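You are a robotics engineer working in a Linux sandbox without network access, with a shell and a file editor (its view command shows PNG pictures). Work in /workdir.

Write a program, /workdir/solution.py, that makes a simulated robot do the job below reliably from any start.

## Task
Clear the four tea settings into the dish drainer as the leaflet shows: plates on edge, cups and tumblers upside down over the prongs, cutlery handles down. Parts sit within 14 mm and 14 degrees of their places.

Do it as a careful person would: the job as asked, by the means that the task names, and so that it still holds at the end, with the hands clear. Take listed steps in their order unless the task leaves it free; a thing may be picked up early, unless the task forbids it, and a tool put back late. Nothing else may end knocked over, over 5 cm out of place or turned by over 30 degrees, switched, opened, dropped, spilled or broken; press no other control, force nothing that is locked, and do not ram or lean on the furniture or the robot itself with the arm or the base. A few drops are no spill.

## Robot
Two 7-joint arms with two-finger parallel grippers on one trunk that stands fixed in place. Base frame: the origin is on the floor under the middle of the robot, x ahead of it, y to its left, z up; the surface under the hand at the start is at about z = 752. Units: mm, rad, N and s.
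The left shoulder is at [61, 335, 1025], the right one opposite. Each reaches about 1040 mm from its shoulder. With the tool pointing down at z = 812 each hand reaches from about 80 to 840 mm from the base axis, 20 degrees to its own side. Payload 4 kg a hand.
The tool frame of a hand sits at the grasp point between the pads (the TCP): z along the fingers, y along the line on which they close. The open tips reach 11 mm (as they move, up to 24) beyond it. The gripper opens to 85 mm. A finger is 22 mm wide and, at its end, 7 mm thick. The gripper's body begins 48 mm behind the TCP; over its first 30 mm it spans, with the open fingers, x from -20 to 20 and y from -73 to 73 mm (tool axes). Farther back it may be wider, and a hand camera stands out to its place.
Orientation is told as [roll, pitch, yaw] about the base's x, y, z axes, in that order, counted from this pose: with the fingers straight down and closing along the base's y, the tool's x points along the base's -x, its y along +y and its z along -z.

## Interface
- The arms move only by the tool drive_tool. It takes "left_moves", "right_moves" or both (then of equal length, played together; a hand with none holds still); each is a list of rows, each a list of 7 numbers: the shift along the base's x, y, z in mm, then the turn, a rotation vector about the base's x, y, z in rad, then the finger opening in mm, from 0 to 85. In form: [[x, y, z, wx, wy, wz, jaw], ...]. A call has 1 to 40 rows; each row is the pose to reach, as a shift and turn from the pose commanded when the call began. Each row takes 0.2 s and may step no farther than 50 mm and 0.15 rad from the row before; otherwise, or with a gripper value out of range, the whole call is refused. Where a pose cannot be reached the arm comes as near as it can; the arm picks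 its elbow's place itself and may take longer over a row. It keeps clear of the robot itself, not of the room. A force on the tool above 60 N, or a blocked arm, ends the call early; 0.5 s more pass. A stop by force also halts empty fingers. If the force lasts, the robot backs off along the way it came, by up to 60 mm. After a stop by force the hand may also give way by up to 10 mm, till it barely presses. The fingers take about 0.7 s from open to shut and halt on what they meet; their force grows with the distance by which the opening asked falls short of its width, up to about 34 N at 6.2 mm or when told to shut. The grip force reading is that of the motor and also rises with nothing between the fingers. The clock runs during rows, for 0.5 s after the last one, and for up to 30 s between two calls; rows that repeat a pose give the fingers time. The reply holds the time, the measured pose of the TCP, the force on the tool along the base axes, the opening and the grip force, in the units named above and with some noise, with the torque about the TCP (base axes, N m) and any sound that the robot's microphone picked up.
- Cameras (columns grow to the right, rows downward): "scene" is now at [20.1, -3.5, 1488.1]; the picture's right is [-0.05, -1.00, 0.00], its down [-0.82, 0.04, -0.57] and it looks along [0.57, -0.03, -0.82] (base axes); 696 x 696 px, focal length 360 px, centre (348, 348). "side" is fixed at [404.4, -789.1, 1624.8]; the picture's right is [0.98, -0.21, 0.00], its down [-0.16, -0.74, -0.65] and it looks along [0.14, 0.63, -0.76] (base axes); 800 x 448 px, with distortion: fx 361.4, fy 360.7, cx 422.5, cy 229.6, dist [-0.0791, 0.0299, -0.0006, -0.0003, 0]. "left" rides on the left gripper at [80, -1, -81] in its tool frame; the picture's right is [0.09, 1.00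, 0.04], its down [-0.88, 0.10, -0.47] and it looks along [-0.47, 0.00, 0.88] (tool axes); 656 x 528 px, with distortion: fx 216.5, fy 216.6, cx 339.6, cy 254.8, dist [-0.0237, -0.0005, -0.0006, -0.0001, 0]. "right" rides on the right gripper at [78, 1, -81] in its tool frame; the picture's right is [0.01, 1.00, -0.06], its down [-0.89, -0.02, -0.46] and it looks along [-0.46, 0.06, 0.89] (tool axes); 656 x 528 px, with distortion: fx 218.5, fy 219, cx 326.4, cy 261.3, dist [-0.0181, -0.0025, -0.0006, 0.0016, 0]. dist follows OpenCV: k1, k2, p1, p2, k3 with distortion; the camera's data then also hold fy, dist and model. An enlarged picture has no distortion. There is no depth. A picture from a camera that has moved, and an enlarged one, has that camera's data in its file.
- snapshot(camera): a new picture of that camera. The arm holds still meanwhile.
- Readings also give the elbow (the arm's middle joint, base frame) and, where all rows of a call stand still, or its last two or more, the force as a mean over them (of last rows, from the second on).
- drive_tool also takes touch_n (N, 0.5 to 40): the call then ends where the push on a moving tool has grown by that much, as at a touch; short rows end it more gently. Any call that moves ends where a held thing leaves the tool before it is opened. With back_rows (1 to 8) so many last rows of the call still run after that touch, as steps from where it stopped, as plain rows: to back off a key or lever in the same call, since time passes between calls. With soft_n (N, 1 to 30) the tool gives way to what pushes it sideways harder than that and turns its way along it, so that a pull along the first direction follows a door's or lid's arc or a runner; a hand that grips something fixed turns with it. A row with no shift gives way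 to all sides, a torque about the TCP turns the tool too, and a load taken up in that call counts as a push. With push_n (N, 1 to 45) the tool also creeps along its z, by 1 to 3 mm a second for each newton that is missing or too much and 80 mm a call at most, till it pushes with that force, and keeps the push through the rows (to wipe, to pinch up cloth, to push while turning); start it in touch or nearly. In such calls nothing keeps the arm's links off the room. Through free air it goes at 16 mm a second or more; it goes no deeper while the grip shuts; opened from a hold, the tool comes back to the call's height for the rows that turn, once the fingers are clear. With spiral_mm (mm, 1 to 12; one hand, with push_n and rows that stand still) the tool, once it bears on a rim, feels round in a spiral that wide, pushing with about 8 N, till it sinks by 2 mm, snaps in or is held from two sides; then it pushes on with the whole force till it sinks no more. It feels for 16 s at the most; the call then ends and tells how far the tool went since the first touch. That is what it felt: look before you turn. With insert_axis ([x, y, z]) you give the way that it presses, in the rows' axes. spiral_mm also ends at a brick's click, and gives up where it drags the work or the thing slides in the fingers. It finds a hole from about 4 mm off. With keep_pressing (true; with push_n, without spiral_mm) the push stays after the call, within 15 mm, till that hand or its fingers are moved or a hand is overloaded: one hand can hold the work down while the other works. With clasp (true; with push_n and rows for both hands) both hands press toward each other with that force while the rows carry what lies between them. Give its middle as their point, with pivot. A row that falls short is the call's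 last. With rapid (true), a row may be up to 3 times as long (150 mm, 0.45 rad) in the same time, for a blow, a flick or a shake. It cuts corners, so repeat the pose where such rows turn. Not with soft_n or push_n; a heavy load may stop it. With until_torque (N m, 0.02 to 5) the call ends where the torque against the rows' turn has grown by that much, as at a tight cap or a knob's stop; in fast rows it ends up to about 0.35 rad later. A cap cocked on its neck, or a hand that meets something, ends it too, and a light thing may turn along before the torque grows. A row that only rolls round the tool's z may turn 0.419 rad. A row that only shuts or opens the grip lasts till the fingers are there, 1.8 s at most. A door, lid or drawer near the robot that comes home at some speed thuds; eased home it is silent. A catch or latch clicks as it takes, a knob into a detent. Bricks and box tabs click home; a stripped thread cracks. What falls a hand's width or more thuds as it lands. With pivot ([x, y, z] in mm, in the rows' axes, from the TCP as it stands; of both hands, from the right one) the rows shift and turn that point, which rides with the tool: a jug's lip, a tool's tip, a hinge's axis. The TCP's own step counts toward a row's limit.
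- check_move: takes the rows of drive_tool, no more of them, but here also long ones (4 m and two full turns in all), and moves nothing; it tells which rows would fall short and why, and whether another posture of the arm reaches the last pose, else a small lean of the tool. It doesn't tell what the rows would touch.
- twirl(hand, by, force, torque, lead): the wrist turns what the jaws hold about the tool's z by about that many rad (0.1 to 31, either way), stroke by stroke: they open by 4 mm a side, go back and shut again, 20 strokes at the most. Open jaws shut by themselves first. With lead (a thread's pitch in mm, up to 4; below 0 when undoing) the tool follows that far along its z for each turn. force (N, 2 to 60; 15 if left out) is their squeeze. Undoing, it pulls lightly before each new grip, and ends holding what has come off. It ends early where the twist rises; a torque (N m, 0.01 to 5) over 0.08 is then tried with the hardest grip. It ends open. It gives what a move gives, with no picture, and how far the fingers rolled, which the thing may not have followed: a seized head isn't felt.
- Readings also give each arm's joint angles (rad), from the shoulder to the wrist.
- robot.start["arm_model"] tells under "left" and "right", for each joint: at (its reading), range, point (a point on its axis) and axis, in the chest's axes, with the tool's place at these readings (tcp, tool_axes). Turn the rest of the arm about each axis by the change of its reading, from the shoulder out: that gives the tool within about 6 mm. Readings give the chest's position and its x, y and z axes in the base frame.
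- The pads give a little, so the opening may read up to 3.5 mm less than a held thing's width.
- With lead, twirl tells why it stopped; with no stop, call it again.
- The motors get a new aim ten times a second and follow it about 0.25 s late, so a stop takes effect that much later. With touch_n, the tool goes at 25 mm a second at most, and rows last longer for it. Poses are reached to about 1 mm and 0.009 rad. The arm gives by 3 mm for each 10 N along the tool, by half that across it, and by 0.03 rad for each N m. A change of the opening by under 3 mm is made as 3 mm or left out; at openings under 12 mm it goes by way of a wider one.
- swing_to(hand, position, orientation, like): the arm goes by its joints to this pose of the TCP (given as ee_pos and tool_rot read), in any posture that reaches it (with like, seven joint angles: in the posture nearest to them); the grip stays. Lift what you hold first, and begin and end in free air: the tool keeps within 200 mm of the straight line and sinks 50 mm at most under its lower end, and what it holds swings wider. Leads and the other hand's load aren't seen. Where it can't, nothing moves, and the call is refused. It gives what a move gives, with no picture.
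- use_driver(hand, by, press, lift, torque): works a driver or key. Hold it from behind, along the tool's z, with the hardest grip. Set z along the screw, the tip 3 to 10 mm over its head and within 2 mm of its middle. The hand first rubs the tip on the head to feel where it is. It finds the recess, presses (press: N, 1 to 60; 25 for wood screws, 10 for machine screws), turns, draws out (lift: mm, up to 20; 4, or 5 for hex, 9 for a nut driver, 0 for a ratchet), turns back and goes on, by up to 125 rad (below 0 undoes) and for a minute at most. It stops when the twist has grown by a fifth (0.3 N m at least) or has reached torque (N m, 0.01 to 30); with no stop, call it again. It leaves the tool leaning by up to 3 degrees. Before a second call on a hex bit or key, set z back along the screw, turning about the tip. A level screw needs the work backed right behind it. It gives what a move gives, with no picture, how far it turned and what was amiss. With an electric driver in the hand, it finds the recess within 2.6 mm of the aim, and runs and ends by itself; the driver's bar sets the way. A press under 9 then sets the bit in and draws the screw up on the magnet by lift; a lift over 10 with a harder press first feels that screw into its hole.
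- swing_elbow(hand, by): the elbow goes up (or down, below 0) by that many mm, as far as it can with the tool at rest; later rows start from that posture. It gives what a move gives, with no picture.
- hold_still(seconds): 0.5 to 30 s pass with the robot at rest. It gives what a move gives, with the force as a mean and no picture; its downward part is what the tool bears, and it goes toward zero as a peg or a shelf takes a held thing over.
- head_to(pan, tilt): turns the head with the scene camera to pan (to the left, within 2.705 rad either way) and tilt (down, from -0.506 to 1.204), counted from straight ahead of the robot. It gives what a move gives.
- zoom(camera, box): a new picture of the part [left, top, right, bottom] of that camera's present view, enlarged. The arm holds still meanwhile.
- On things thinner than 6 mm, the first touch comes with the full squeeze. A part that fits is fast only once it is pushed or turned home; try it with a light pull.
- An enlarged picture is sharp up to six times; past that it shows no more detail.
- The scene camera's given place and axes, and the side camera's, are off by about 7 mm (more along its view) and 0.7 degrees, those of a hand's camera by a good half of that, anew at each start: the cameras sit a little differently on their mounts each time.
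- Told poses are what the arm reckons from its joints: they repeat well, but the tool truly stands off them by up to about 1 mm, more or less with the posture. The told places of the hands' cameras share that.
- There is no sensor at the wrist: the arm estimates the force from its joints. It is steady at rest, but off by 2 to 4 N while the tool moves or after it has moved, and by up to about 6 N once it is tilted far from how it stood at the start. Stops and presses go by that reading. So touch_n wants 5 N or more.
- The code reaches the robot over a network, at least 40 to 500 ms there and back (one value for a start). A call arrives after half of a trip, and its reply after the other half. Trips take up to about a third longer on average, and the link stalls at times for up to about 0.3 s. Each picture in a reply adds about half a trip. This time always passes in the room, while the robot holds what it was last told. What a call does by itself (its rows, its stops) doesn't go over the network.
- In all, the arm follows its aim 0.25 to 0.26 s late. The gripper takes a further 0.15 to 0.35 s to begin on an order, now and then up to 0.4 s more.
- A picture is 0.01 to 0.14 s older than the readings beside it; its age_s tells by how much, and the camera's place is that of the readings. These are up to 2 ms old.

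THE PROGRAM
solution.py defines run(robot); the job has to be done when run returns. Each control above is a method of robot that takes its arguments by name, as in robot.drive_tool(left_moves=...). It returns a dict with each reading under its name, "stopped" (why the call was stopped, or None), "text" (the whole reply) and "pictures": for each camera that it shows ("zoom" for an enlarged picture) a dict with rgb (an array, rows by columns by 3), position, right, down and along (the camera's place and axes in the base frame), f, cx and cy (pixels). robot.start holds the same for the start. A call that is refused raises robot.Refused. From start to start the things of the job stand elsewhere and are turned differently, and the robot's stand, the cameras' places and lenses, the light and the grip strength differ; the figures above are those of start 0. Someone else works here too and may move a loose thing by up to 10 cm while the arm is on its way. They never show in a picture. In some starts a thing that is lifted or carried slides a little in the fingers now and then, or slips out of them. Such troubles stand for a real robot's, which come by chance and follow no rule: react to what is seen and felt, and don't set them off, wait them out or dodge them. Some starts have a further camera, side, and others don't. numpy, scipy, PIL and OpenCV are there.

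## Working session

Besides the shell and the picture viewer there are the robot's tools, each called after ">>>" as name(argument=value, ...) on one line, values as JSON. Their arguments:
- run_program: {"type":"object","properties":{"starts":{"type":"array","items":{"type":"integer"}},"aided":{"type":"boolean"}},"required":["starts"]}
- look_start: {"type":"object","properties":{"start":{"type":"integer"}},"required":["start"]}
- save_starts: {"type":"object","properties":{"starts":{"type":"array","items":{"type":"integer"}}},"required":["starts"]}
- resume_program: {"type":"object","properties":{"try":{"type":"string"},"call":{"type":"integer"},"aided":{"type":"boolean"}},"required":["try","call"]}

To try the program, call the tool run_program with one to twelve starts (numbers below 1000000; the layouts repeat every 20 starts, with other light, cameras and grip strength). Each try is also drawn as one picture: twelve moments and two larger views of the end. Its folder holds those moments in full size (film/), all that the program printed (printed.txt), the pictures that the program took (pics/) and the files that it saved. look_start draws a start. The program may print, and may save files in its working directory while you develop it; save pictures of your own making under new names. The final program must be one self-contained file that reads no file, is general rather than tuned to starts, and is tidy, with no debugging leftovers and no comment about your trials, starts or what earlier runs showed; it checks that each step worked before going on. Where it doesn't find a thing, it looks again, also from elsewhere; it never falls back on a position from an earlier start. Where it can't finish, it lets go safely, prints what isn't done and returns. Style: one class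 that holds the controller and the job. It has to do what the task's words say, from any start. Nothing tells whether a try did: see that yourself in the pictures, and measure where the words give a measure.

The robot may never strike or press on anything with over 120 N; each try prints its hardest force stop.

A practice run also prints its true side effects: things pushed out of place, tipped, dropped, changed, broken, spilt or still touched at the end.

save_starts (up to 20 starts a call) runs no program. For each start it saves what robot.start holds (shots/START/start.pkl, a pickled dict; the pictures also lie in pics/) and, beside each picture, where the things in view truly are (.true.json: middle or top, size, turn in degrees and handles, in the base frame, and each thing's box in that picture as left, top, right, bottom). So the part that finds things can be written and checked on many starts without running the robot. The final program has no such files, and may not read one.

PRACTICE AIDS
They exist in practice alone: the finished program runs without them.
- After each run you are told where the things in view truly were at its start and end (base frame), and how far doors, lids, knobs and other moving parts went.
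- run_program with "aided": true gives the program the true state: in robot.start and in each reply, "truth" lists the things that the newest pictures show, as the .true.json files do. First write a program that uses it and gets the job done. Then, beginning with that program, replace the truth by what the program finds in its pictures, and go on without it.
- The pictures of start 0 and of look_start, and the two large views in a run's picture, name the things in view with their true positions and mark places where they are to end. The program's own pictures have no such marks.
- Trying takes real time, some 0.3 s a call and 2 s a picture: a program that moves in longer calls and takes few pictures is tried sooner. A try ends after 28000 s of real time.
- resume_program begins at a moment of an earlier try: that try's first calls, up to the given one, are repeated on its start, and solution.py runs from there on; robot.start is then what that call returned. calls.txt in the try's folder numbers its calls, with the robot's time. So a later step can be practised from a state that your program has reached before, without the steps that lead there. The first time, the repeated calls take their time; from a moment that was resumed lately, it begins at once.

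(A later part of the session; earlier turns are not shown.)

```bash
cd /workdir && wc -l src/*.py && cat src/a_head.py src/b_arm.py
```

```text
   189 src/a_head.py
   429 src/b_arm.py
   235 src/c_see.py
   211 src/d_match.py
   282 src/e_find.py
   325 src/f_handle.py
   226 src/g_place.py
  1897 total
"""Clears four tea settings into the dish drainer with two arms.

Lengths are in mm and angles in rad; poses are 4 x 4 matrices in the base frame.
Sizes of the crockery and the drainer are nominal and are multiplied by the scale
measured on the cutlery block. The drainer's own frame lies on the table under its
middle, with u to the right, v away from the robot and z up.
"""
from copy import copy
from functools import cache
from itertools import islice, product
from types import SimpleNamespace as Record

import cv2
import numpy as np
from scipy import ndimage
from scipy.optimize import least_squares
from scipy.spatial.transform import Rotation

HANDS = ("left", "right")
OTHER = {"left": "right", "right": "left"}
SIDE = {"left": 1.0, "right": -1.0}
EX, EY, EZ = np.eye(3)
DOWN = np.diag([-1.0, 1.0, -1.0])
DEG = np.pi / 180
STRIDE, TWIST = 45.0, 0.13
CAMERA_DOUBT = {"scene": (8.0, 0.014), "left": (4.0, 0.007), "right": (4.0, 0.007)}

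ROUGH_TABLE = 752.0
HOLE_U = (-177.0, -133.0, -89.0, -45.0)
HOLE_V = {"fork": -61.1, "spoon": -108.9}
HOLE_RADIUS, HOLE_TOP, HOLE_FLOOR = 8.6, 67.7, 10.0
TRAY = np.array([(-210.0, -143.0, 0.0), (210.0, 143.0, 3.0)])
BLOCK = np.array([(-197.0, -128.0, 0.0), (-26.0, -42.0, HOLE_TOP)])
SLOT_U = (-174.0, -126.4, -78.6, -31.0)
SLOT_V, SLOT_Z, PEG_TOP = 53.2, 90.0, 95.6
PRONG_U = {"tumbler": 48.0, "cup": 138.6}
PRONG_TOP = {"tumbler": 57.0, "cup": 44.0}
PRONG_V = (100.5, 34.0, -33.0, -100.0)
RACK_FLOOR = 10.0

# Crockery: origin under the foot, z to the mouth, x to the handle; circles are (radius, z).
ROUND = {"plate": Record(mouth=(74.5, 16.3), foot=(42.0, 0.0), rings=((70.8, 16.9), (64.7, 16.2))),
         "cup": Record(mouth=(25.1, 53.8), foot=(23.5, 2.0), rings=((23.0, 53.4),)),
         "tumbler": Record(mouth=(23.3, 77.4), foot=(20.8, 2.0), rings=((21.9, 76.8),))}
HANDLE = np.array([(26, 0, 42.7), (30, 0, 42.9), (34.5, 0, 43), (38.5, 0, 41.3), (40.5, 0, 37), (40.5, 0, 31),
                   (40.5, 0, 26), (38.5, 0, 21), (33.5, 0, 17.8), (29.5, 0, 16.8), (25.5, 0, 15.8)])
# A ring that shows white from above and blue from beneath: radius, both heights, least sine of the view's slope.
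WHITE_RING = {"plate": (67.7, 16.5, 13.5, 0.5), "cup": (13.0, 53.8, 0.0, 0.35)}
BRIM_SLOPE = 16.5 * DEG
VESSELS = ("cup", "tumbler")

# Cutlery: origin in the middle, x to the head, z to the hollow side; rows are (x, half width, z).
CUTLERY = {"fork": np.array([(-67.3, 0, -4.9), (-66, 2.7, -5), (-63, 3.9, -5.2), (-54, 3.8, -5.7), (-42, 3.4, -4.8),
                             (-29, 2.8, -3.1), (-4, 1.9, -0.6), (8, 1.9, 0.1), (12, 2.8, 0), (20, 6.3, -0.8),
                             (26, 8, -2.6), (32, 8.5, -4.9), (36, 8.4, -5.7), (42, 8.2, -6.1), (48, 8, -4.8),
                             (58, 7.8, 0.6), (67.3, 7.4, 7)]),
           "spoon": np.array([(-59.2, 0, -5), (-58.2, 2.6, -5.1), (-55.7, 3.7, -5.4), (-46, 3.6, -5.5),
                              (-26, 2.9, -2.7), (-2, 2, 2.8), (13, 1.8, 5.6), (19.7, 2.6, 5.1), (24.3, 7, 4),
                              (30.3, 10.8, 3.4), (38.3, 12.1, 3.2), (46.3, 10.9, 3.5), (53.3, 7.8, 4.1),
                              (57.8, 3.6, 4.7), (59.2, 0, 4.8)])}
# Lines past the ends and beside the neck, along which the edges of a wire would go on but not those of cutlery.
BLANKS = {"fork": (((-70, 3.6, -5), (-100, 3.6, -5)), ((70, 7.4, 7), (95, 7.4, 7)), ((70, 3, 7), (95, 3, 7)),
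                   ((-30, 8.2, -3), (10, 8.2, -1))),
          "spoon": (((-62, 3.4, -5), (-92, 3.4, -5)), ((62, 3.4, 5), (77, 3.4, 5)), ((-15, 11.5, 1), (15, 11.5, 3)))}
# Only the few edges that run across a slim piece tell where it lies lengthwise, so they count for more.
CROSSWISE_WEIGHT = 3.0
# The back of the spoon's bowl is what this map makes of the unit sphere below z = -0.6.
BOWL = np.array([(23.8, 0, 0, 40.3), (0, 14.8, 0, 0), (0.3, 0, 19.5, 15.3), (0, 0, 0, 1)])
HEIGHT_ON_PLATE = {"fork": 21.3, "spoon": 19.7}
HEIGHT_ASTRAY = 15.0
OFFSET_IN_HOLE = 3.3
PLAY_IN_HOLE = {"fork": 5.0, "spoon": 0.6}
LEAN_IN_HOLE = {"fork": 6.0 * DEG, "spoon": 3.5 * DEG}

LEAFLET_STEPS = (("spoon", "fork"), ("plate",), ("cup", "tumbler"))
KINDS = sum(LEAFLET_STEPS, ())
SEATED_MM, SEATED_RAD = 12.0, 12.5 * DEG
# Pictures tell the roll of a slim, shiny piece only roughly, so it counts for less.
ROLL_TRUST = {"fork": 0.6, "spoon": 0.4}
HINTED, FOUND, SURE = 0.25, 0.36, 0.48
SIGHTS = ((0.0, -0.65), (0.55, -0.15), (-0.55, -0.15))
GUESSES, SETTLING = 10000, np.array([6, 3, 3, 0.1, 0.15, 0.08])
PARKING = ((400, 360), (370, 480), (270, 600), (130, 680))
TRIES = 15


def unit(v):
    v = np.asarray(v, float)
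    return v / np.maximum(np.linalg.norm(v, axis=-1, keepdims=True), 1e-9)


def turn(axis, angle):
    """Rotation matrices about one axis, for one angle or many."""
    x, y, z = unit(axis)
    k = np.array([[0, -z, y], [z, 0, -x], [-y, x, 0]])
    angle = np.asarray(angle, float)[..., None, None]
    return np.eye(3) + np.sin(angle) * k + (1 - np.cos(angle)) * (k @ k)


def pose(position=(0, 0, 0), rotation=np.eye(3)):
    """One pose, or many from rows of positions and rotations."""
    matrix = np.zeros(np.broadcast_shapes(np.shape(position)[:-1], np.shape(rotation)[:-2]) + (4, 4))
    matrix[..., :3, :3], matrix[..., :3, 3], matrix[..., 3, 3] = rotation, position, 1
    return matrix


def axes(z, x):
    """The rotation with this z axis and an x axis as near to x as can be."""
    z = unit(z)
    y = unit(np.cross(z, x))
    return np.column_stack([np.cross(y, z), y, z])


def moved(poses, shift):
    return pose(poses[..., :3, 3] + shift, poses[..., :3, :3])


def carry(poses, points):
    """Points given in the frame of each pose, in the outer frame."""
    points = np.asarray(points, float)
    if points.ndim == 1:
        return poses[..., :3, :3] @ points + poses[..., :3, 3]
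    return points @ np.swapaxes(poses[..., :3, :3], -1, -2) + poses[..., None, :3, 3]


def difference(start, end):
    """The shift and the rotation vector that lead from one pose to the other."""
    twist = Rotation.from_matrix(end[:3, :3] @ start[:3, :3].T).as_rotvec()
    return np.r_[end[:3, 3] - start[:3, 3], twist]


def nudged(start, change):
    """The inverse of difference."""
    rotation = Rotation.from_rotvec(change[..., 3:]).as_matrix()
    return pose(start[..., :3, 3] + change[..., :3], rotation @ start[..., :3, :3])


def heading(angle):
    return np.stack([np.cos(angle), np.sin(angle), np.zeros_like(angle)], -1)


def middle_of(kind):
    return EZ * ROUND[kind].mouth[1] / 2 if kind in ROUND else np.zeros(3)


def edge_of(kind):
    """Points along one edge of a piece of cutlery."""
    rows = CUTLERY[kind]
    x = np.union1d(rows[:, 0], np.arange(-50.0, 10, 10))
    return np.stack([x, np.interp(x, rows[:, 0], rows[:, 1]), np.interp(x, rows[:, 0], rows[:, 2])], 1)


def required(result, trouble):
    if not result:
        raise RuntimeError(trouble)
    return result


inverse = np.linalg.inv
length = np.linalg.norm


class Dishwasher:
    """The controller of both arms and the job that they do."""

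    def __init__(self, robot):
        self.robot = robot
        self.state = dict(robot.start)
        self.aim = {hand: self.tool(hand) for hand in HANDS}
        self.jaw = {hand: min(85.0, self.state[hand + "_opening"]) for hand in HANDS}
        self.held = {hand: None for hand in HANDS}
        self.arm = {hand: self.read_arm(hand) for hand in HANDS}
        self.mount = {hand: inverse(self.tool(hand)) @ self.told_pose(robot.start["pictures"][hand])
                      for hand in HANDS}
        self.lens = dict(robot.start["pictures"])
        self.camera_error = {name: np.eye(4) for name in CAMERA_DOUBT}
        self.rack = None
        self.scale = 1.0
        self.table = ROUGH_TABLE
        self.grey = {}
        self.things = [Record(kind=kind, pose=None, last=None, place=None, grip=None, width=0.0, picker=None,
                              votes=0.0, tries=0) for kind in KINDS for _ in range(4)]
        self.furniture = []
        self.first_survey = None
        self.first_finds = []
        self.aside = {}
        self.variety = 0.0
        self.random = np.random.default_rng(0)

    # ------------------------------------------------------------------ kinematics

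    def tool(self, hand):
        rotation = Rotation.from_euler("xyz", self.state[hand + "_tool_rot"]).as_matrix()
        return pose(self.state[hand + "_ee_pos"], rotation @ DOWN)

    def joints(self, hand):
        return np.array(self.state[hand + "_joint angles"])

    def opening(self, hand):
        return self.state[hand + "_opening"]

    def read_arm(self, hand):
        model = self.robot.start["arm_model"][hand]
        chest = pose(self.state["chest position"], np.transpose(self.state["chest axes"]))
        tool = pose(model["tcp"], Rotation.from_matrix(np.transpose(model["tool_axes"])).as_matrix())
        low, high = np.transpose(model["range"])
        return Record(at=np.array(model["at"]), low=low, high=high, points=carry(chest, model["point"]),
                      axes=unit(model["axis"]) @ chest[:3, :3].T, tool=chest @ tool)

    def forward(self, hand, q):
        """Joint points, joint axes and tool poses for rows of joint angles."""
        arm = self.arm[hand]
        chain = np.tile(np.eye(4), (len(q), 1, 1))
        link = chain.copy()
        points, directions = [], []
        for point, axis, angle in zip(arm.points, arm.axes, (q - arm.at).T):
            points.append(carry(chain, point))
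            directions.append(chain[:, :3, :3] @ axis)
            link[:, :3, :3] = turn(axis, angle)
            link[:, :3, 3] = point - link[:, :3, :3] @ point
            chain = chain @ link
        return np.stack(points, 1), np.stack(directions, 1), chain @ arm.tool

    def solve(self, hand, q, targets, rounds=6, oriented=True):
        """The joint angles near q that reach the targets, and the room left to the joints' ends."""
        q = np.array(q)
        for remaining in range(rounds, -1, -1):
            points, directions, tools = self.forward(hand, q)
            offset = targets[:, :3, :3] @ np.swapaxes(tools[:, :3, :3], 1, 2)
            twist = (offset - np.swapaxes(offset, 1, 2))[:, (2, 0, 1), (1, 2, 0)] / 2
            error = np.concatenate([(targets[:, :3, 3] - tools[:, :3, 3]) / 400, twist * oriented], 1)
            if not remaining:
                break
            levers = np.cross(directions, tools[:, None, :3, 3] - points)
            rates = np.concatenate([levers / 400, directions * oriented], 2)
            normal = np.swapaxes(rates, 1, 2) @ rates + 2e-4 * np.eye(6)
            step = (rates @ np.linalg.solve(normal, error[..., None]))[..., 0]
            q += step / np.maximum(1, np.abs(step).max(1, keepdims=True) / 0.4)
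        arm = self.arm[hand]
        room = np.minimum(q - arm.low - [0, 0, 0, 0.2, 0, 0, 0], arm.high - q).min(1)
        return q, np.where(length(error, axis=1) < 2e-3, room, -1.0)

    def postures(self, hand, targets):
        """Arm postures for each target, over elbow places and both bends of the wrist."""
        arm, side = self.arm[hand], SIDE[hand]
        shoulder = np.r_[arm.points[0, :2], arm.points[1, 2]]
        upper, lower = length(arm.points[3] - arm.points[1]), length(arm.points[5] - arm.points[3])
        wrists = targets[:, :3, 3] - length(arm.tool[:3, 3] - arm.points[5]) * targets[:, :3, 2] - shoulder
        span = length(wrists, axis=1)
        within = np.flatnonzero((span > 250) & (span < upper + lower - 3))
        index, swivel, bend = (a.ravel() for a in np.meshgrid(within, (-0.7, -0.3, 0.1, 0.45, 0.8, 1.15), (1, -1)))
        if not len(index):
            return index, np.zeros((0, 7))
        wrist, span = wrists[index], span[index, None]
        outward = side * unit(np.cross(EZ, wrist))
        upward = side * np.cross(unit(wrist), outward)
        along = (upper ** 2 - lower ** 2 + span ** 2) / (2 * span)
        bulge = np.cos(swivel)[:, None] * upward + np.sin(swivel)[:, None] * outward
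        elbow = along * unit(wrist) + np.sqrt(upper ** 2 - along ** 2) * bulge
        frame, angles = np.tile(np.eye(3), (len(index), 1, 1)), []
        for direction, sign in ((unit(elbow), 1), (unit(wrist - elbow), 1), (targets[index, :3, 2], bend)):
            x, y, z = np.einsum("nij,ni->jn", frame, direction)
            angles += [np.arctan2(sign * y, sign * x), sign * np.arccos(np.clip(z, -1, 1))]
            frame = frame @ turn(EZ, angles[-2]) @ turn(EY, angles[-1])
        x, y, _ = np.einsum("nij,ni->jn", frame, -targets[index, :3, 0])
        seeds = np.stack(angles + [np.arctan2(y, x)], 1) * [-side, 1, side, 1, side, 1, side]
        q, room = self.solve(hand, seeds, targets[index], 4)
        good = room > 0.08
        return index[good], q[good]

    # ------------------------------------------------------------------- clearance

    @staticmethod
    def tip(opening):
        """How far the finger tips reach beyond the TCP at this opening."""
        return np.sqrt(57.5 ** 2 - (opening / 2 - 5.7) ** 2) - 33.0

    def hand_balls(self, hand, opening):
        """Balls (x, y, z, radius) in the tool frame that cover the gripper and the wrist."""
        half, tip = opening / 2, self.tip(opening)
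        crank = 0.8 * (1 - opening / 85) - 0.12
        knuckle = np.array([28 + 31.7 * np.cos(crank), -83.5 + 31.7 * np.sin(crank)])
        joint = np.array([half + 22, tip - 51])
        finger = [(7.5, half + 4, tip - 4, 4), (2.5, half + 4, tip - 4, 4)]
        finger += [(4.5, half + 7, tip - back, 7.5) for back in (13, 23, 33)]
        finger += [(11, half + 9, tip - 45, 9), (11, (half + 22) / 2, (tip - 122) / 2, 9)]
        finger += [(5, *(joint + part * (knuckle - joint)), 10) for part in (0, 0.33, 0.67, 1)]
        balls = [(a * x, b * y, z, r) for x, y, z, r in finger for a in (-1, 1) for b in (-1, 1)]
        balls += [(0, -14, -72, 26), (0, 14, -72, 26), (0, 0, -103, 42), (0, 0, -135, 44), (-35, 0, -110, 22)]
        balls += [(55, y, -152, 22) for y in (-30, 0, 30)]
        balls += [(0, 0, z, 47) for z in (-175, -215, -260, -309)]
        balls.append((*carry(self.mount[hand], (0, 0, -12)), 30))
        return np.array(balls)

    def arm_balls(self, hand, q):
        """Middles of the balls of 55 mm radius that cover the upper arm and the forearm."""
        points = self.forward(hand, q)[0]
        parts = np.linspace(0.2, 1, 5)[None, :, None]
        return np.concatenate([points[:, [a]] + parts * (points[:, [b]] - points[:, [a]])
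                               for a, b in ((1, 3), (3, 5))], 1)

    @staticmethod
    def box(frame, low, high):
        low, high = np.asarray(low, float), np.asarray(high, float)
        return Record(into=inverse(frame @ pose((low + high) / 2)), half=(high - low) / 2)

    @staticmethod
    def ring(frame, inner, outer, low, high):
< truncated lines 318-353 >
... in (26.6, 80)]
        boxes += [((-210, v - 2.5, 0), (-4, v + 2.5, 31)) for v in (10.6, 95.6)]
        boxes += [((-210, v - 3, 0), (210, v + 3, 34)) for v in (-140, 140)]
        boxes += [((u - 3, -143, 0), (u + 3, 143, 34)) for u in (-207, 207)]
        boxes += [((u - 2, v - 2, 0), (u + 2, v + 2, PRONG_TOP[kind])) for kind, u in PRONG_U.items() for v in PRONG_V]
        return [self.box(self.rack, s * np.array(low), s * np.array(high)) for low, high in boxes]

    def solids(self, *without):
        """The table, then all that stands on it, but for the given things and those in the hands."""
        skipped = [id(thing) for thing in (*without, *self.held.values())]
        solids = [self.box(np.eye(4), (-300, -1500, 0), (2500, 1500, self.table))] + self.furniture
        solids += [] if self.rack is None else self.rack_solids()
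        for thing in self.things:
            if id(thing) not in skipped and thing.pose is not None:
                solids += self.solids_of(thing.kind, thing.pose)
        return solids

    def body_balls(self, hand, q, loaded=True):
        """Middles and radii of the balls that cover an arm with its hand and load, for rows of joint angles."""
        balls = self.hand_balls(hand, self.opening(hand))
        if loaded and self.held[hand]:
            balls = np.r_[balls, self.load_balls(self.held[hand])]
        links = self.arm_balls(hand, q)
        points = np.concatenate([carry(self.forward(hand, q)[2], balls[:, :3]), links], 1)
        return points, np.r_[balls[:, 3], np.full(links.shape[1], 55.0)]

    def load_balls(self, thing):
        if thing.kind == "plate":
            balls = [(*(58 * heading(a) + 10 * EZ), 18) for a in np.arange(12) * 30 * DEG] + [(0, 0, 10, 25)]
        elif thing.kind in VESSELS:
            balls = [(0, 0, z, 31) for z in (18, ROUND[thing.kind].mouth[1] - 18)] + [(30, 0, 28, 18)]
        else:
            balls = [(x, 0, 0, 12) for x in range(-60, 61, 20)]
        balls = self.scale * np.array(balls, float)
        return np.c_[carry(thing.grip, balls[:, :3]), balls[:, 3]]

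    def gap_between_arms(self, hand, q, other_q=None, thinnest=8):
        """The distance between the arms with their loads; the robot wants its thick links farther apart."""
        other_q = self.joints(OTHER[hand])[None] if other_q is None else other_q
        (points, radii), (others, other_radii) = (
            (points[:, radii > thinnest], (radii + 22 * (radii > 45))[radii > thinnest])
            for points, radii in (self.body_balls(hand, q), self.body_balls(OTHER[hand], other_q)))
        apart = length(points[:, :, None] - others[:, None], axis=-1)
        return (apart - radii[:, None] - other_radii).min((1, 2))

    def path_gaps(self, hand, path):
        """The clearance of an arm with its load at each step of a path of joint angles."""
        return np.minimum(self.gap(*self.body_balls(hand, path), self.solids()), self.gap_between_arms(hand, path))

    # -------------------------------------------------------------------- planning

    def strain(self, hand, first, ways):
        """How awkward it is to go each way (a row of poses) from each first posture."""
        q, room, bend, stride = first, np.inf, np.inf, 0.0
        for step in range(ways.shape[1]):
            following, left = self.solve(hand, q, ways[:, step], 6 if step else 1)
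            stride = np.maximum(stride, np.abs(following - q).max(1))
            q, room = following, np.minimum(room, left)
            bend = np.minimum(bend, q[:, 5] * np.sign(first[:, 5]))
        gap = self.gap(self.arm_balls(hand, q)[:, :-1], 55.0, self.solids())
        strain = (0.8 * (first[:, 5] < 0) + 12 * np.maximum(0, 0.35 - room) + 6 * np.maximum(0, 0.4 - bend)
                  + 3 * np.maximum(0, 0.3 - first[:, 1]) + 0.5 * np.maximum(0, np.abs(first[:, 2] + 0.5) - 0.5))
        return np.where((room < 0.08) | (gap < 15) | (bend < 0.1) | (stride > 1.2), np.inf, strain)

    def best_postures(self, hand, ways, effort):
        """For each way its best first posture and the cost of taking that up."""
        index, first = self.postures(hand, ways[:, 0])
        costs, best = np.full(len(ways), np.inf), np.zeros((len(ways), 7))
        if len(index):
            change = np.abs(first - self.joints(hand))
            cost = effort * (0.5 * change.max(1) + 0.1 * change.sum(1)) + self.strain(hand, first, ways[index])
            for k in np.argsort(-cost):
                costs[index[k]], best[index[k]] = cost[k], first[k]
        return best, costs

    def choose(self, hand, ways, costs=0.0, effort=1.0, batch=80):
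        """A plan for the cheapest of the ways that the arm can go, or None."""
        ways, costs = np.asarray(ways), costs + self.variety * self.random.random(len(ways))
        order = [k for k in np.argsort(costs, kind="stable") if np.isfinite(costs[k])]
        found = None
        for begin in range(0, len(order), batch):
            part = order[begin:begin + batch]
            if found and found.cost < costs[part[0]] + 0.5:
                break
            q, extra = self.best_postures(hand, ways[part], effort)
            total = extra + costs[part]
            k = int(np.argmin(total))
            if total[k] < (found.cost if found else np.inf):
                found = Record(hand=hand, index=part[k], way=ways[part[k]], q=q[k], cost=total[k])
        return found

    # ---------------------------------------------------------------------- moving

    @staticmethod
    def steps(start, targets, stride, twist):
        """Poses from start through the targets, no farther apart than stride and twist."""
        poses = []
        for target in targets:
            change = difference(start, target)
            count = int(max(1, np.ceil(length(change[:3]) / stride), np.ceil(length(change[3:]) / twist)))
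            poses += [nudged(start, change * k / count) for k in range(1, count + 1)]
            start = target
        return poses

    def note(self, hand, reply, target):
        """Takes in the reply to a move and tells whether the tool got to its target."""
        self.state.update(reply)
        error = difference(self.tool(hand), target)
        arrived = not reply["stopped"] and length(error[:3]) < 6 and length(error[3:]) < 0.05
        self.aim[hand] = target if arrived else self.tool(hand)
        if not arrived or "sound" in reply["text"]: self.log("   short:", hand, reply["stopped"], error.round(2), self.joints(hand), [l for l in reply["text"].split("\n") if not l.startswith(("left_", "right_", "chest", "head"))])  # DEBUG
        if "left the tool" in (reply["stopped"] or ""):
            self.state.update(self.robot.hold_still(seconds=2.0))
        self.check_hold()
        return arrived

    def check_hold(self):
        """Moves the held things along with the hands, and tells from the fingers if one is gone or has rolled flat."""
        for hand, thing in self.held.items():
            if not thing:
                continue
            thing.pose, opening = self.tool(hand) @ thing.grip, self.opening(hand)
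            if opening < (thing.width - 12 if thing.kind in VESSELS else 1.0):
                self.held[hand] = None
                self.forget(thing)
                raise RuntimeError(f"a {thing.kind} slipped out of the {hand} hand")
            if thing.kind in CUTLERY and opening < thing.width - 7:
                thing.grip = thing.grip @ pose(rotation=turn(EX, 90 * DEG))
                thing.width, thing.last = opening, self.middle(thing)
                raise RuntimeError(f"a {thing.kind} has rolled flat between the fingers")

    def drive(self, hand, *targets, jaw=None, stride=STRIDE, twist=TWIST, rest=0, **options):
        """Moves the tool in straight lines through the targets; tells whether it got there."""
        if jaw is not None:
            self.jaw[hand] = float(np.clip(jaw, 0, 85))
        poses = self.steps(self.aim[hand], targets, stride, twist) + [targets[-1]] * rest
        for begin in range(0, len(poses), 40):
            part = poses[begin:begin + 40]
            rows = [difference(self.aim[hand], step).tolist() + [self.jaw[hand]] for step in part]
            if not self.note(hand, self.robot.drive_tool(**{hand + "_moves": rows}, **options), part[-1]):
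                return False
        return True

    def grip(self, hand, *openings, rest=1):
        """Takes the fingers through these openings and returns the one that they end at."""
        openings = [float(np.clip(opening, 0, 85)) for opening in openings]
        self.jaw[hand] = openings[-1]
        rows = [[0.0] * 6 + [opening] for opening in openings + openings[-1:] * rest]
        self.note(hand, self.robot.drive_tool(**{hand + "_moves": rows}), self.aim[hand])
        return self.opening(hand)

    def swing(self, hand, q):
        target = self.forward(hand, q[None])[2][0]
        rotation = target[:3, :3] @ DOWN
        yaw = np.arctan2(rotation[1, 0], rotation[0, 0])
        rest = turn(EZ, -yaw) @ rotation
        angles = [np.arctan2(-rest[1, 2], rest[1, 1]), np.arctan2(-rest[2, 0], rest[0, 0]), yaw]
        reply = self.robot.swing_to(hand=hand, position=target[:3, 3].tolist(),
                                    orientation=[float(a) for a in angles], like=q.tolist())
        return self.note(hand, reply, target)

    def follow(self, hand, poses):
        """The joint angles with which the arm would follow these poses, or None where it could not."""
        path = [self.joints(hand)]
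        for step in poses:
            q, room = self.solve(hand, path[-1][None], step[None], 3)
            if room[0] < 0.05 or np.abs(q[0] - path[-1]).max() > 0.4:
                return None
            path.append(q[0])

    def is_clear(self, hand, path, wanted):
        """Whether a path keeps the wanted clearance, or near its ends at least the one that they have."""
        gaps = self.path_gaps(hand, path)
        gone = np.r_[0, np.cumsum(np.abs(np.diff(path, axis=0)).max(1))]
        needed = np.minimum(gaps[0] - 2 + 25 * gone, gaps[-1] - 2 + 25 * (gone[-1] - gone))
        return bool(np.all(gaps >= np.minimum(needed, wanted)))

    @staticmethod
    def blend(start, end):
        return np.linspace(start, end, int(np.abs(end - start).max() / 0.07) + 4)

    def paths(self, hand, goal):
        """Paths of joint angles to a posture, with the TCP on a straight line, then on arches and detours."""
        plain = self.blend(self.joints(hand), goal)
        tools = self.forward(hand, plain)[2]
        part = np.linspace(0, 1, len(plain))[:, None]
        line = tools[0, :3, 3] + part * (tools[-1, :3, 3] - tools[0, :3, 3])
        arch = np.minimum(1, 3.5 * np.minimum(part, 1 - part))
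        inward = np.r_[480, SIDE[hand] * 330, 0] - line.mean(0) * [1, 1, 0]
        detours = self.random.uniform((-220, -200, 30), (80, 200, 300), (20, 3))
        for bulge in (*np.outer((0, 50, 110), EZ), *np.outer((60, 140, 240), EZ) + inward, *detours):
            tools[:, :3, 3] = line + arch * bulge
            path, room = self.solve(hand, plain, tools, 8, oriented=False)
            if room[1:-1].min() > min(0.03, room[0] - 0.03):
                yield path
        yield plain

    def can_swing(self, hand, start, end, wanted):
        path = self.blend(start, end)
        points = self.forward(hand, path)[2][:, :3, 3]
        line = np.linspace(points[0], points[-1], len(points))
        return (length(points - line, axis=1).max() < 120 and points[:, 2].min() > line[:, 2].min() - 30
                and self.is_clear(hand, path, wanted))

    def driven_way(self, plan, path, wanted):
        """Poses along a path by which the arm can be driven into a posture fit for the plan, or None."""
        hand = plan.hand
        tools = self.forward(hand, path)[2]
        marks = [self.aim[hand]]
        for here, following in zip(tools[1:], tools[2:]):
            change = difference(marks[-1], following)
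            if length(change[:3]) > STRIDE or length(change[3:]) > TWIST:
                marks.append(here)
        marks = marks[1:] + [plan.way[0]]
        driven = self.follow(hand, self.steps(self.aim[hand], marks, STRIDE, TWIST))
        if driven is None or np.abs(driven[:, 5]).min() < 0.25 or np.abs(driven[-1] - plan.q).max() > 0.9:
            return None
        reached, planned = self.strain(hand, np.array([driven[-1], plan.q]), np.array([plan.way] * 2))
        return marks if reached < planned + 0.4 and self.is_clear(hand, driven, wanted) else None

    def swing_along(self, hand, path, wanted):
        at, last = 0, len(path) - 1
        farthest = last
        while at < last:
            ahead = range(farthest, at, -3)
            to = next((k for k in ahead if self.can_swing(hand, path[at], path[k], wanted - 5)), ahead[-1])
            try:
                if not self.swing(hand, path[to]):
                    return False
                at, farthest = to, last
            except self.robot.Refused:
                if to - at < 2:
                    return False
                farthest = (at + to) // 2
        return True

    def make_room(self, plan):
        """Takes the other arm as far aside as a plan needs."""
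        hand = plan.hand
        passing = next(self.paths(hand, plan.q))
        gaps, aside = self.gap_between_arms(hand, passing), None
        for place in PARKING:
            if gaps[-1] < 80 or gaps.min() < min(45, gaps[0] - 5):
                aside = self.plan_parking(OTHER[hand], place)
                gaps = self.gap_between_arms(hand, passing, aside.q[None])
        if aside:
            self.travel(aside, alone=True)

    def travel(self, plan, alone=False):
        """Takes the arm through free air to the beginning of a planned way; the other arm makes room."""
        hand, blocked = plan.hand, 0
        if not alone:
            self.make_room(plan)
        for wanted in (30, 30, 15, 8):
            paths = islice(self.paths(hand, plan.q), 2 * blocked, None)
            path = next((path for path in paths if self.is_clear(hand, path, wanted)), None)
            if path is not None:
                marks = self.driven_way(plan, path, wanted)
                if self.drive(hand, *marks) if marks else self.swing_along(hand, path, wanted):
                    return
                blocked += 1
        raise RuntimeError(f"the {hand} arm finds no free way")

    def plan_parking(self, hand, place):
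        position = (place[0], SIDE[hand] * place[1], self.table + 270)
        ways = pose(position, turn(EZ, np.arange(0, 360, 20) * DEG) @ DOWN)[:, None]
        return required(self.choose(hand, ways), f"the {hand} arm can't get out of the way")

    def park(self, hand):
        """Takes the hand up and out to its own side."""
        self.travel(self.plan_parking(hand, PARKING[0]))

    def inner_first(self):
        return sorted(HANDS, key=lambda hand: SIDE[hand] * self.aim[hand][1, 3])
```

```bash
cd /workdir && cat src/e_find.py
```

```text
    # ------------------------------------------------------------ finding the things

    def freedom(self, kind, frame, shifts, turns, pivot=None):
        """The shifts and turns open to a thing at this pose: about a pivot, or else its middle and the base's axes."""
        pivot = pose(carry(frame, self.scale * middle_of(kind))) if pivot is None else pivot
        return Record(pivot=inverse(frame) @ pivot, spread=np.r_[shifts, turns])

    def candidates(self, views, thing, poses, count, apart=18.0):
        """The best few of many rough poses that lie so far apart, each fitted to the views."""
        self.mask(views, thing)
        kind, poses = thing.kind, poses.reshape(-1, 4, 4)
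        if not len(poses):
            return []
        scores = self.scores(views, kind, poses, 2.0 if kind in CUTLERY else 3.0)
        marks = carry(poses, [(-20, 0, 0), (20, 0, 0)] if kind in CUTLERY else [(0, 0, 0), (0, 0, 40)])
        found = []
        while len(found) < count and scores.max() > 0.15:
            best = np.argmax(scores)
            freedom = self.freedom(kind, poses[best], (4, 4, 0), (0, 0, 0.07))
            found.append(self.fit(views, kind, poses[best], freedom, 2))
            scores[length(marks - marks[best], axis=2).max(1) < apart] = 0
        return found

    def likelihood(self, kind, poses):
        """Is nil for poses inside other things, and less for cutlery on its side, which any wire resembles."""
        room = self.gap(carry(poses, self.scale * middle_of(kind)[None]) + 3 * EZ, 0, self.solids())
        return (room > 12 * (kind in VESSELS)) * (1 - 0.15 * (kind in CUTLERY) * poses[:, 2, 1] ** 2)

    def assign(self, views, things, found, least=FOUND):
        """Gives the things the free candidate poses that match best, each hiding what it covers from the next."""
        while True:
            offers = []
            for thing in {thing.kind: thing for thing in things if thing.pose is None and found[thing.kind]}.values():
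                self.mask(views, thing)
                poses = np.array(found[thing.kind])
                scores = self.match(views, thing.kind, poses, 1.2).score * self.likelihood(thing.kind, poses)
                offers.append((scores.max(), thing, poses[np.argmax(scores)]))
            score, thing, place = max(offers, key=lambda offer: offer[0], default=(0, None, None))
            if score < least:
                return
            thing.pose, thing.votes = place, 0.0
            if thing.kind == "cup":
                self.spot_handle(views, thing)
            if thing.last is None:
                self.first_finds.append(copy(thing))
            self.report("found", thing, score)  # DEBUG

    def forget(self, thing):
        thing.last, thing.pose, thing.place, thing.picker = self.middle(thing), None, None, None

    def unseen(self, kinds):
        return [thing for thing in self.things if thing.kind in kinds and thing.pose is None and thing.last is None]

    def look_from_above(self, hand, target, distance, margin, sight=(0.0, -0.1)):
        """A view of a target from a hand that has gone over it, by choice without hiding it from the head."""
        self.empty(hand)
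        hinge = np.cross(target - self.arm[hand].points[0], EZ)
        options = list(product((0, 15, 30, 45), (0, 70), range(0, 360, 20)))
        ways = np.array([self.viewpoint(hand, target, distance + more,
                                        turn(hinge, lean * DEG) @ turn(EZ, spin * DEG) @ DOWN, sight)
                         for lean, more, spin in options])
        beam = self.ring(pose(target, axes(self.lens["scene"]["position"] - target, EY)), 0, 20, 0, 600)
        costs = np.array(options) @ [0.06, 0.03, 0] + (self.hand_gap(hand, ways, 85, [beam]) < 0)
        free = self.hand_gap(hand, ways, 85, self.solids()) > 35
        self.travel(required(self.choose(hand, ways[:, None], np.where(free, costs, np.inf)),
                             f"the {hand} hand can't get over the place to be looked at"))
        self.drive(hand, self.aim[hand], rest=3)
        return self.look(hand, target, margin)

    @staticmethod
    def nearer_hand(point):
        return "left" if point[1] > 0 else "right"

    def refit(self, views, thing, freedom, others=None, trust=0.06):
        """Moves a thing to the best match near its pose or other rough ones, if that is good; returns the score."""
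        self.mask(views, thing)
        fitted = [self.fit(views, thing.kind, [thing.pose] * (1 if others is None else 4), freedom)]
        if others is not None:
            others = others.reshape(-1, 4, 4)
            seeds = others[np.argsort(-self.scores(views, thing.kind, others, 1.5))[:5]]
            fitted.append(self.fit(views, thing.kind, seeds, freedom, 1.5))
        scores = self.match(views, thing.kind, np.array(fitted)).score - trust * np.arange(len(fitted))
        old = thing.pose  # DEBUG
        if scores.max() > FOUND:
            thing.pose = fitted[np.argmax(scores)]
            if thing.kind == "cup":
                self.spot_handle(views, thing)
        self.report("refit" if others is None else "FIT", thing, scores.max(), "d", difference(old @ pose(middle_of(thing.kind)), thing.pose @ pose(middle_of(thing.kind))) / [1, 1, 1, DEG, DEG, DEG], *([] if others is None else [np.argmax(scores)] + ["%.2f" % self.match([v], thing.kind, thing.pose[None]).score[0] for v in views]))  # DEBUG
        return scores.max()

    def review(self, views, target):
        """Corrects the places of the target and of the things in good view near it; forgets those that are gone."""
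        near = [thing for thing in self.things if self.is_waiting(thing) and thing is not target
                and length(self.middle(thing) - views[0].pose[:3, 3]) < (380 if thing.kind in ROUND else 330)]
        for thing in near + [target] * (target.pose is not None):
            self.mask(views, thing)
            if thing is target or self.match(views, thing.kind, thing.pose[None]).shown[0] > 0.7:
                spin = 0.05 * (thing.kind in CUTLERY or abs(thing.pose[2, 2]) < 0.9)
                score = self.refit(views, thing, self.freedom(thing.kind, thing.pose, (5, 5, 0), (0, 0, spin)))
                if score <= (FOUND if thing is target else HINTED):
                    self.forget(thing)

    def find_crockery(self):
        """Finds the plates, cups and tumblers that stand on either side of the drainer."""
        views, found = [self.survey(2)], {kind: [] for kind in ROUND}
        for side, thing in product((-1, 1), {thing.kind: thing for thing in self.unseen(ROUND)}.values()):
            places = self.grid(self.rack @ pose((side * 440, 0, 0)), 230, 310, 5)
            found[thing.kind] += self.candidates(views, thing, pose(places), 7)
        self.assign(views, self.unseen(ROUND), found, HINTED)

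    def find_cutlery(self, plate):
        """Looks closely at a plate for the pieces of cutlery that have not been seen yet."""
        centre = self.middle(plate)
        hand = self.nearer_hand(centre)
        view = self.look_from_above(hand, centre, 210, 85)
        self.review([self.look(hand, centre + SIDE[hand] * 80 * EY, 190)], plate)
        if plate.pose is None:
            return
        spins = plate.pose @ pose(rotation=turn(EZ, np.arange(0, 360, 3) * DEG))[:, None]
        offsets = np.array(list(product(np.arange(-12, 13, 4), np.arange(-40, 41, 2.5), [0])))
        pieces = list({thing.kind: thing for thing in self.unseen(CUTLERY)}.values())
        found = {piece.kind: self.candidates([view], piece, spins @ pose(
            offsets + self.scale * HEIGHT_ON_PLATE[piece.kind] * EZ, turn(EY, 2 * DEG)), 4, 7) for piece in pieces}
        self.assign([view], pieces, found)

    def excerpt(self, survey, spot, thing):
        """The part of a survey round a spot, made ready for the search for a thing."""
        size = 2 * survey.rgb.shape[0] // 3
        corner = np.clip(self.project(survey, spot) - size / 2, 0, np.subtract(survey.rgb.shape[1::-1], size))
        left, top = corner.astype(int)
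        view, part = copy(survey), np.s_[top:top + size, left:left + size]
        view.rgb, view.centre = survey.rgb[part], survey.centre - (left, top)
        self.prepare(view)
        if thing.last is not None:
            self.mark_changes(view, self.first_survey.rgb[part], thing.kind)
        return view

    def mark_changes(self, view, before, kind):
        """Takes out of a view's maps what looks as it did at first, but for where such things were then."""
        now, before = (cv2.GaussianBlur(rgb.astype(np.float32), (0, 0), 1.8) for rgb in (view.rgb, before))
        exposure = np.median((now[::8, ::8] + 1) / (before[::8, ::8] + 1), (0, 1))
        now, before = np.log(now + 30), np.log(before * exposure + 30)
        shade = ndimage.median_filter((now - before)[4::8, 4::8], (13, 13, 1))
        before += cv2.resize(shade, before.shape[1::-1]) * (kind in CUTLERY)
        change = np.maximum(now - cv2.dilate(before, None), cv2.erode(before, None) - now).max(2)
        unchanged = np.clip(2 - change / 0.05, 0, 1).astype(np.float32)
        for thing in self.first_finds:
            if (thing.kind in CUTLERY) == (kind in CUTLERY):
                self.cover(view, unchanged, thing, 3)
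        change = 1 - cv2.erode(unchanged, np.ones((7, 7)))
        view.maps.update({kind: view.maps[kind] * change, "edges": view.maps["edges"] * change[..., None],
                          "unchanged": 1 - change})

    def resting_poses(self, view, kind, places):
        """Rough poses of a thing that lies at one of these places, where the view shows its colour."""
        if kind in CUTLERY:
            fallen = turn(EY, (-0.25, 0, 0.25))[:, None] @ turn(EX, (0, np.pi))
            ways_up = fallen if "unchanged" in view.maps else np.eye(3)
            spins = turn(EZ, np.arange(2, 360, 5) * DEG)[:, None, None]
            rests = pose(HEIGHT_ASTRAY * EZ, spins @ ways_up).reshape(-1, 4, 4)
            probes, slack = np.outer((-50, -30, -10, 10, 30), EX), 4
        else:
            radius, height = self.scale * np.array(ROUND[kind].mouth)
            lying = pose((-height / 2, 0, radius - 1), turn(EY, 90 * DEG))
            rests = np.r_[[np.eye(4)], pose(rotation=turn(EZ, np.arange(0, 180, 10) * DEG)) @ lying]
            rests = rests if kind in VESSELS else pose(np.outer((0, 33, 66, 100), EZ))
            probes, slack = middle_of(kind) + 0.7 * radius * heading(np.arange(4) * 90 * DEG), 24
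        size = self.pixels_across(view, places.mean((0, 1)), slack)
        colour = cv2.dilate(view.maps[kind] * (view.clear > 5e3), np.ones((size, size)))
        poses = [moved(rest, places[np.mean([self.sample(view, colour, places + probe)
                                             for probe in carry(rest, probes)], 0) > 0.7]) for rest in rests]
        return np.concatenate(poses + [self.places(kind)[:, 0]])

    def rolled(self, kind, poses, angle, at=0.0):
        """Poses turned about their x axes: through a vessel's middle, or through cutlery so far along it."""
        centre = pose(self.scale * (np.interp(at, *CUTLERY[kind].T[::2]) * EZ if kind in CUTLERY else middle_of(kind)))
        return poses @ centre @ pose(rotation=turn(EX, angle)) @ inverse(centre)

    def settle(self, views, kind, roughs):
        """For each way up, the pose that fits the last three views best of those that look like the rough ones."""
        centre = pose(self.scale * middle_of(kind))
        middle = (roughs[0] @ centre)[:3, 3]
        sight = pose(middle, axes(views[0].pose[:3, 3] - middle, roughs[0, :3, 0]))
        spread = np.array((16, 2.5, 25, 0.08, 0.25, 0.05) if kind in CUTLERY else (4, 4, 30, 0.2, 0.2, 0.1))
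        if kind in CUTLERY:
            roughs = np.r_[roughs, roughs @ pose(rotation=turn(EZ, np.pi))]
        for roll in range(0, 360, 90 if kind in CUTLERY else 180):
            poses = self.rolled(kind, roughs, roll * DEG)
            for reach in (1.0, 0.5):
                changes = sight @ nudged(np.eye(4), reach * spread * self.random.normal(size=(GUESSES, 6)))
                poses = np.r_[poses, changes @ inverse(sight) @ self.random.choice(poses, GUESSES)]
                poses = poses[np.argsort(-self.scores(views[-3:], kind, poses, 1 + 2 * reach))[:150]]
            yield self.fit(views[-3:], kind, poses[:20], Record(pivot=centre, spread=SETTLING), 2)

    def search_in(self, views, thing, spot):
        """Looks closely, from three sides, at what resembles a thing most in the first view round a spot."""
        kind, places, finds = thing.kind, self.grid(pose(spot), 132, 132, 4), []
        self.mask(views, thing)
        found = np.array(self.candidates(views[:1], thing, self.resting_poses(views[0], kind, places), 12))
        promise = self.match(views, kind, found, 1.5).score if len(found) else np.zeros(1)
        self.log("SEARCH", kind, self.nview, promise * 100)  # DEBUG
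        while promise.max() > HINTED and len(finds) < 3 and all(score < SURE for score, _, _ in finds):
            rough = found[np.argmax(promise)]
            near = length(found[:, :3, 3] - rough[:3, 3], axis=1) < 40
            target = carry(rough, self.scale * middle_of(kind))
            close = [self.look_from_above(self.nearer_hand(target), target, 210, 115, sight) for sight in SIGHTS]
            self.review(close, thing)
            self.mask(views + close, thing)
            poses = list(self.settle(views + close, kind, found[near & (promise > 0.75 * promise.max())]))
            finds.append((self.match(views + close, kind, np.array(poses), 1.2).score.max(), views + close, poses))
            self.log("  examined", self.nview, target, 100 * self.match(views + close, kind, np.array(poses), 1.2).score)  # DEBUG
            promise[near] = 0
        for _, seen_in, poses in sorted(finds, key=lambda find: -find[0]):
            self.assign(seen_in, [thing], {kind: poses}, FOUND if kind in CUTLERY and thing.last is not None else SURE)

    def search_around(self, views, thing, spot):
        self.search_in([self.look_from_above(self.nearer_hand(spot), spot + 20 * EZ, 240, 160)] + views, thing, spot)

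    def search(self, thing):
        """Looks for a thing at its likely places and then all over the table, from the head and from a hand."""
        survey = self.survey(4)
        likely = [self.middle(plate) for plate in self.things if plate.kind == "plate" and self.is_waiting(plate)]
        spots = [spot for spot in self.grid(self.rack @ pose((0, 80, 0)), 500, 200, 200).reshape(-1, 3)
                 if self.gap(spot[None] + 30 * EZ, 0, self.furniture) > 20]
        if thing.last is not None:
            likely, spots = [thing.last], sorted(spots, key=lambda spot: length(spot - thing.last))
        ways = (self.search_in, self.search_around)
        for way, spot in (*product(ways, likely), *product(ways, spots)):
            spot = np.r_[spot[:2], self.table]
            self.attempt(way, [self.excerpt(survey, spot, thing)], thing, spot)
            if thing.pose is not None:
                return
        thing.tries += TRIES // 3
        if thing.kind in ROUND:
            thing.last = None
        raise RuntimeError(f"a {thing.kind} is nowhere to be seen")

    @staticmethod
    def is_waiting(thing):
        return thing.pose is not None and thing.place is None

    def is_in_drainer(self, thing):
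        return bool(np.all(np.abs(carry(inverse(self.rack), self.middle(thing)))[:2] < self.scale * TRAY[1, :2]))

    def check_drainer(self, hand):
        """Looks whether the drainer still stands where it did, and follows it with its load if it does not."""
        drainer = Record(kind="drainer", pose=self.rack)
        corners = carry(self.rack, list(product(*TRAY.T)))
        views = [self.look("scene", corners, 100)]
        self.mask(views, drainer)
        before = self.match(views, "drainer", self.rack[None], 2.0)
        self.log("  drainer %.2f %.2f" % (before.score[0], before.shown[0]))  # DEBUG
        if before.score[0] > SURE:
            return
        views.append(self.look(hand, corners, 100))
        changes = product(*[np.arange(-108, 109, 4)] * 2, [0], [0], [0], np.arange(-24, 25, 2) * DEG)
        found = self.candidates(views, drainer, nudged(self.rack, np.array(list(changes))), 3)
        scores = self.match(views, "drainer", np.array([self.rack] + found)).score
        self.log("  drainer search", scores * 100)  # DEBUG
        if scores.max() > max(FOUND, scores[0] + 0.2):
            shift = found[np.argmax(scores) - 1] @ inverse(self.rack)
            self.rack = shift @ self.rack
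            for thing in self.things:
                if thing.place is not None:
                    thing.pose = shift @ thing.pose
            raise RuntimeError("the drainer has been moved")

    def take_bearings(self):
        """Finds the drainer and the things, and sets the head's camera right by what the hands saw."""
        for hand in HANDS:
            self.park(hand)
        self.calibrate()
        self.find_leaflet()
        self.first_survey = self.survey(4)
        self.find_crockery()
        rough = [(thing, self.middle(thing)) for thing in self.things if thing.pose is not None]
        for plate in self.things:
            if plate.kind == "plate" and plate.pose is not None:
                self.find_cutlery(plate)
        pairs = [(point, self.middle(thing)) for thing, point in rough
                 if thing.pose is not None and 0 < length(self.middle(thing) - point) < 20]
        self.adjust_head(*zip(*pairs, *[(hole, hole) for hole in carry(self.rack, self.scale * self.holes())]))
```

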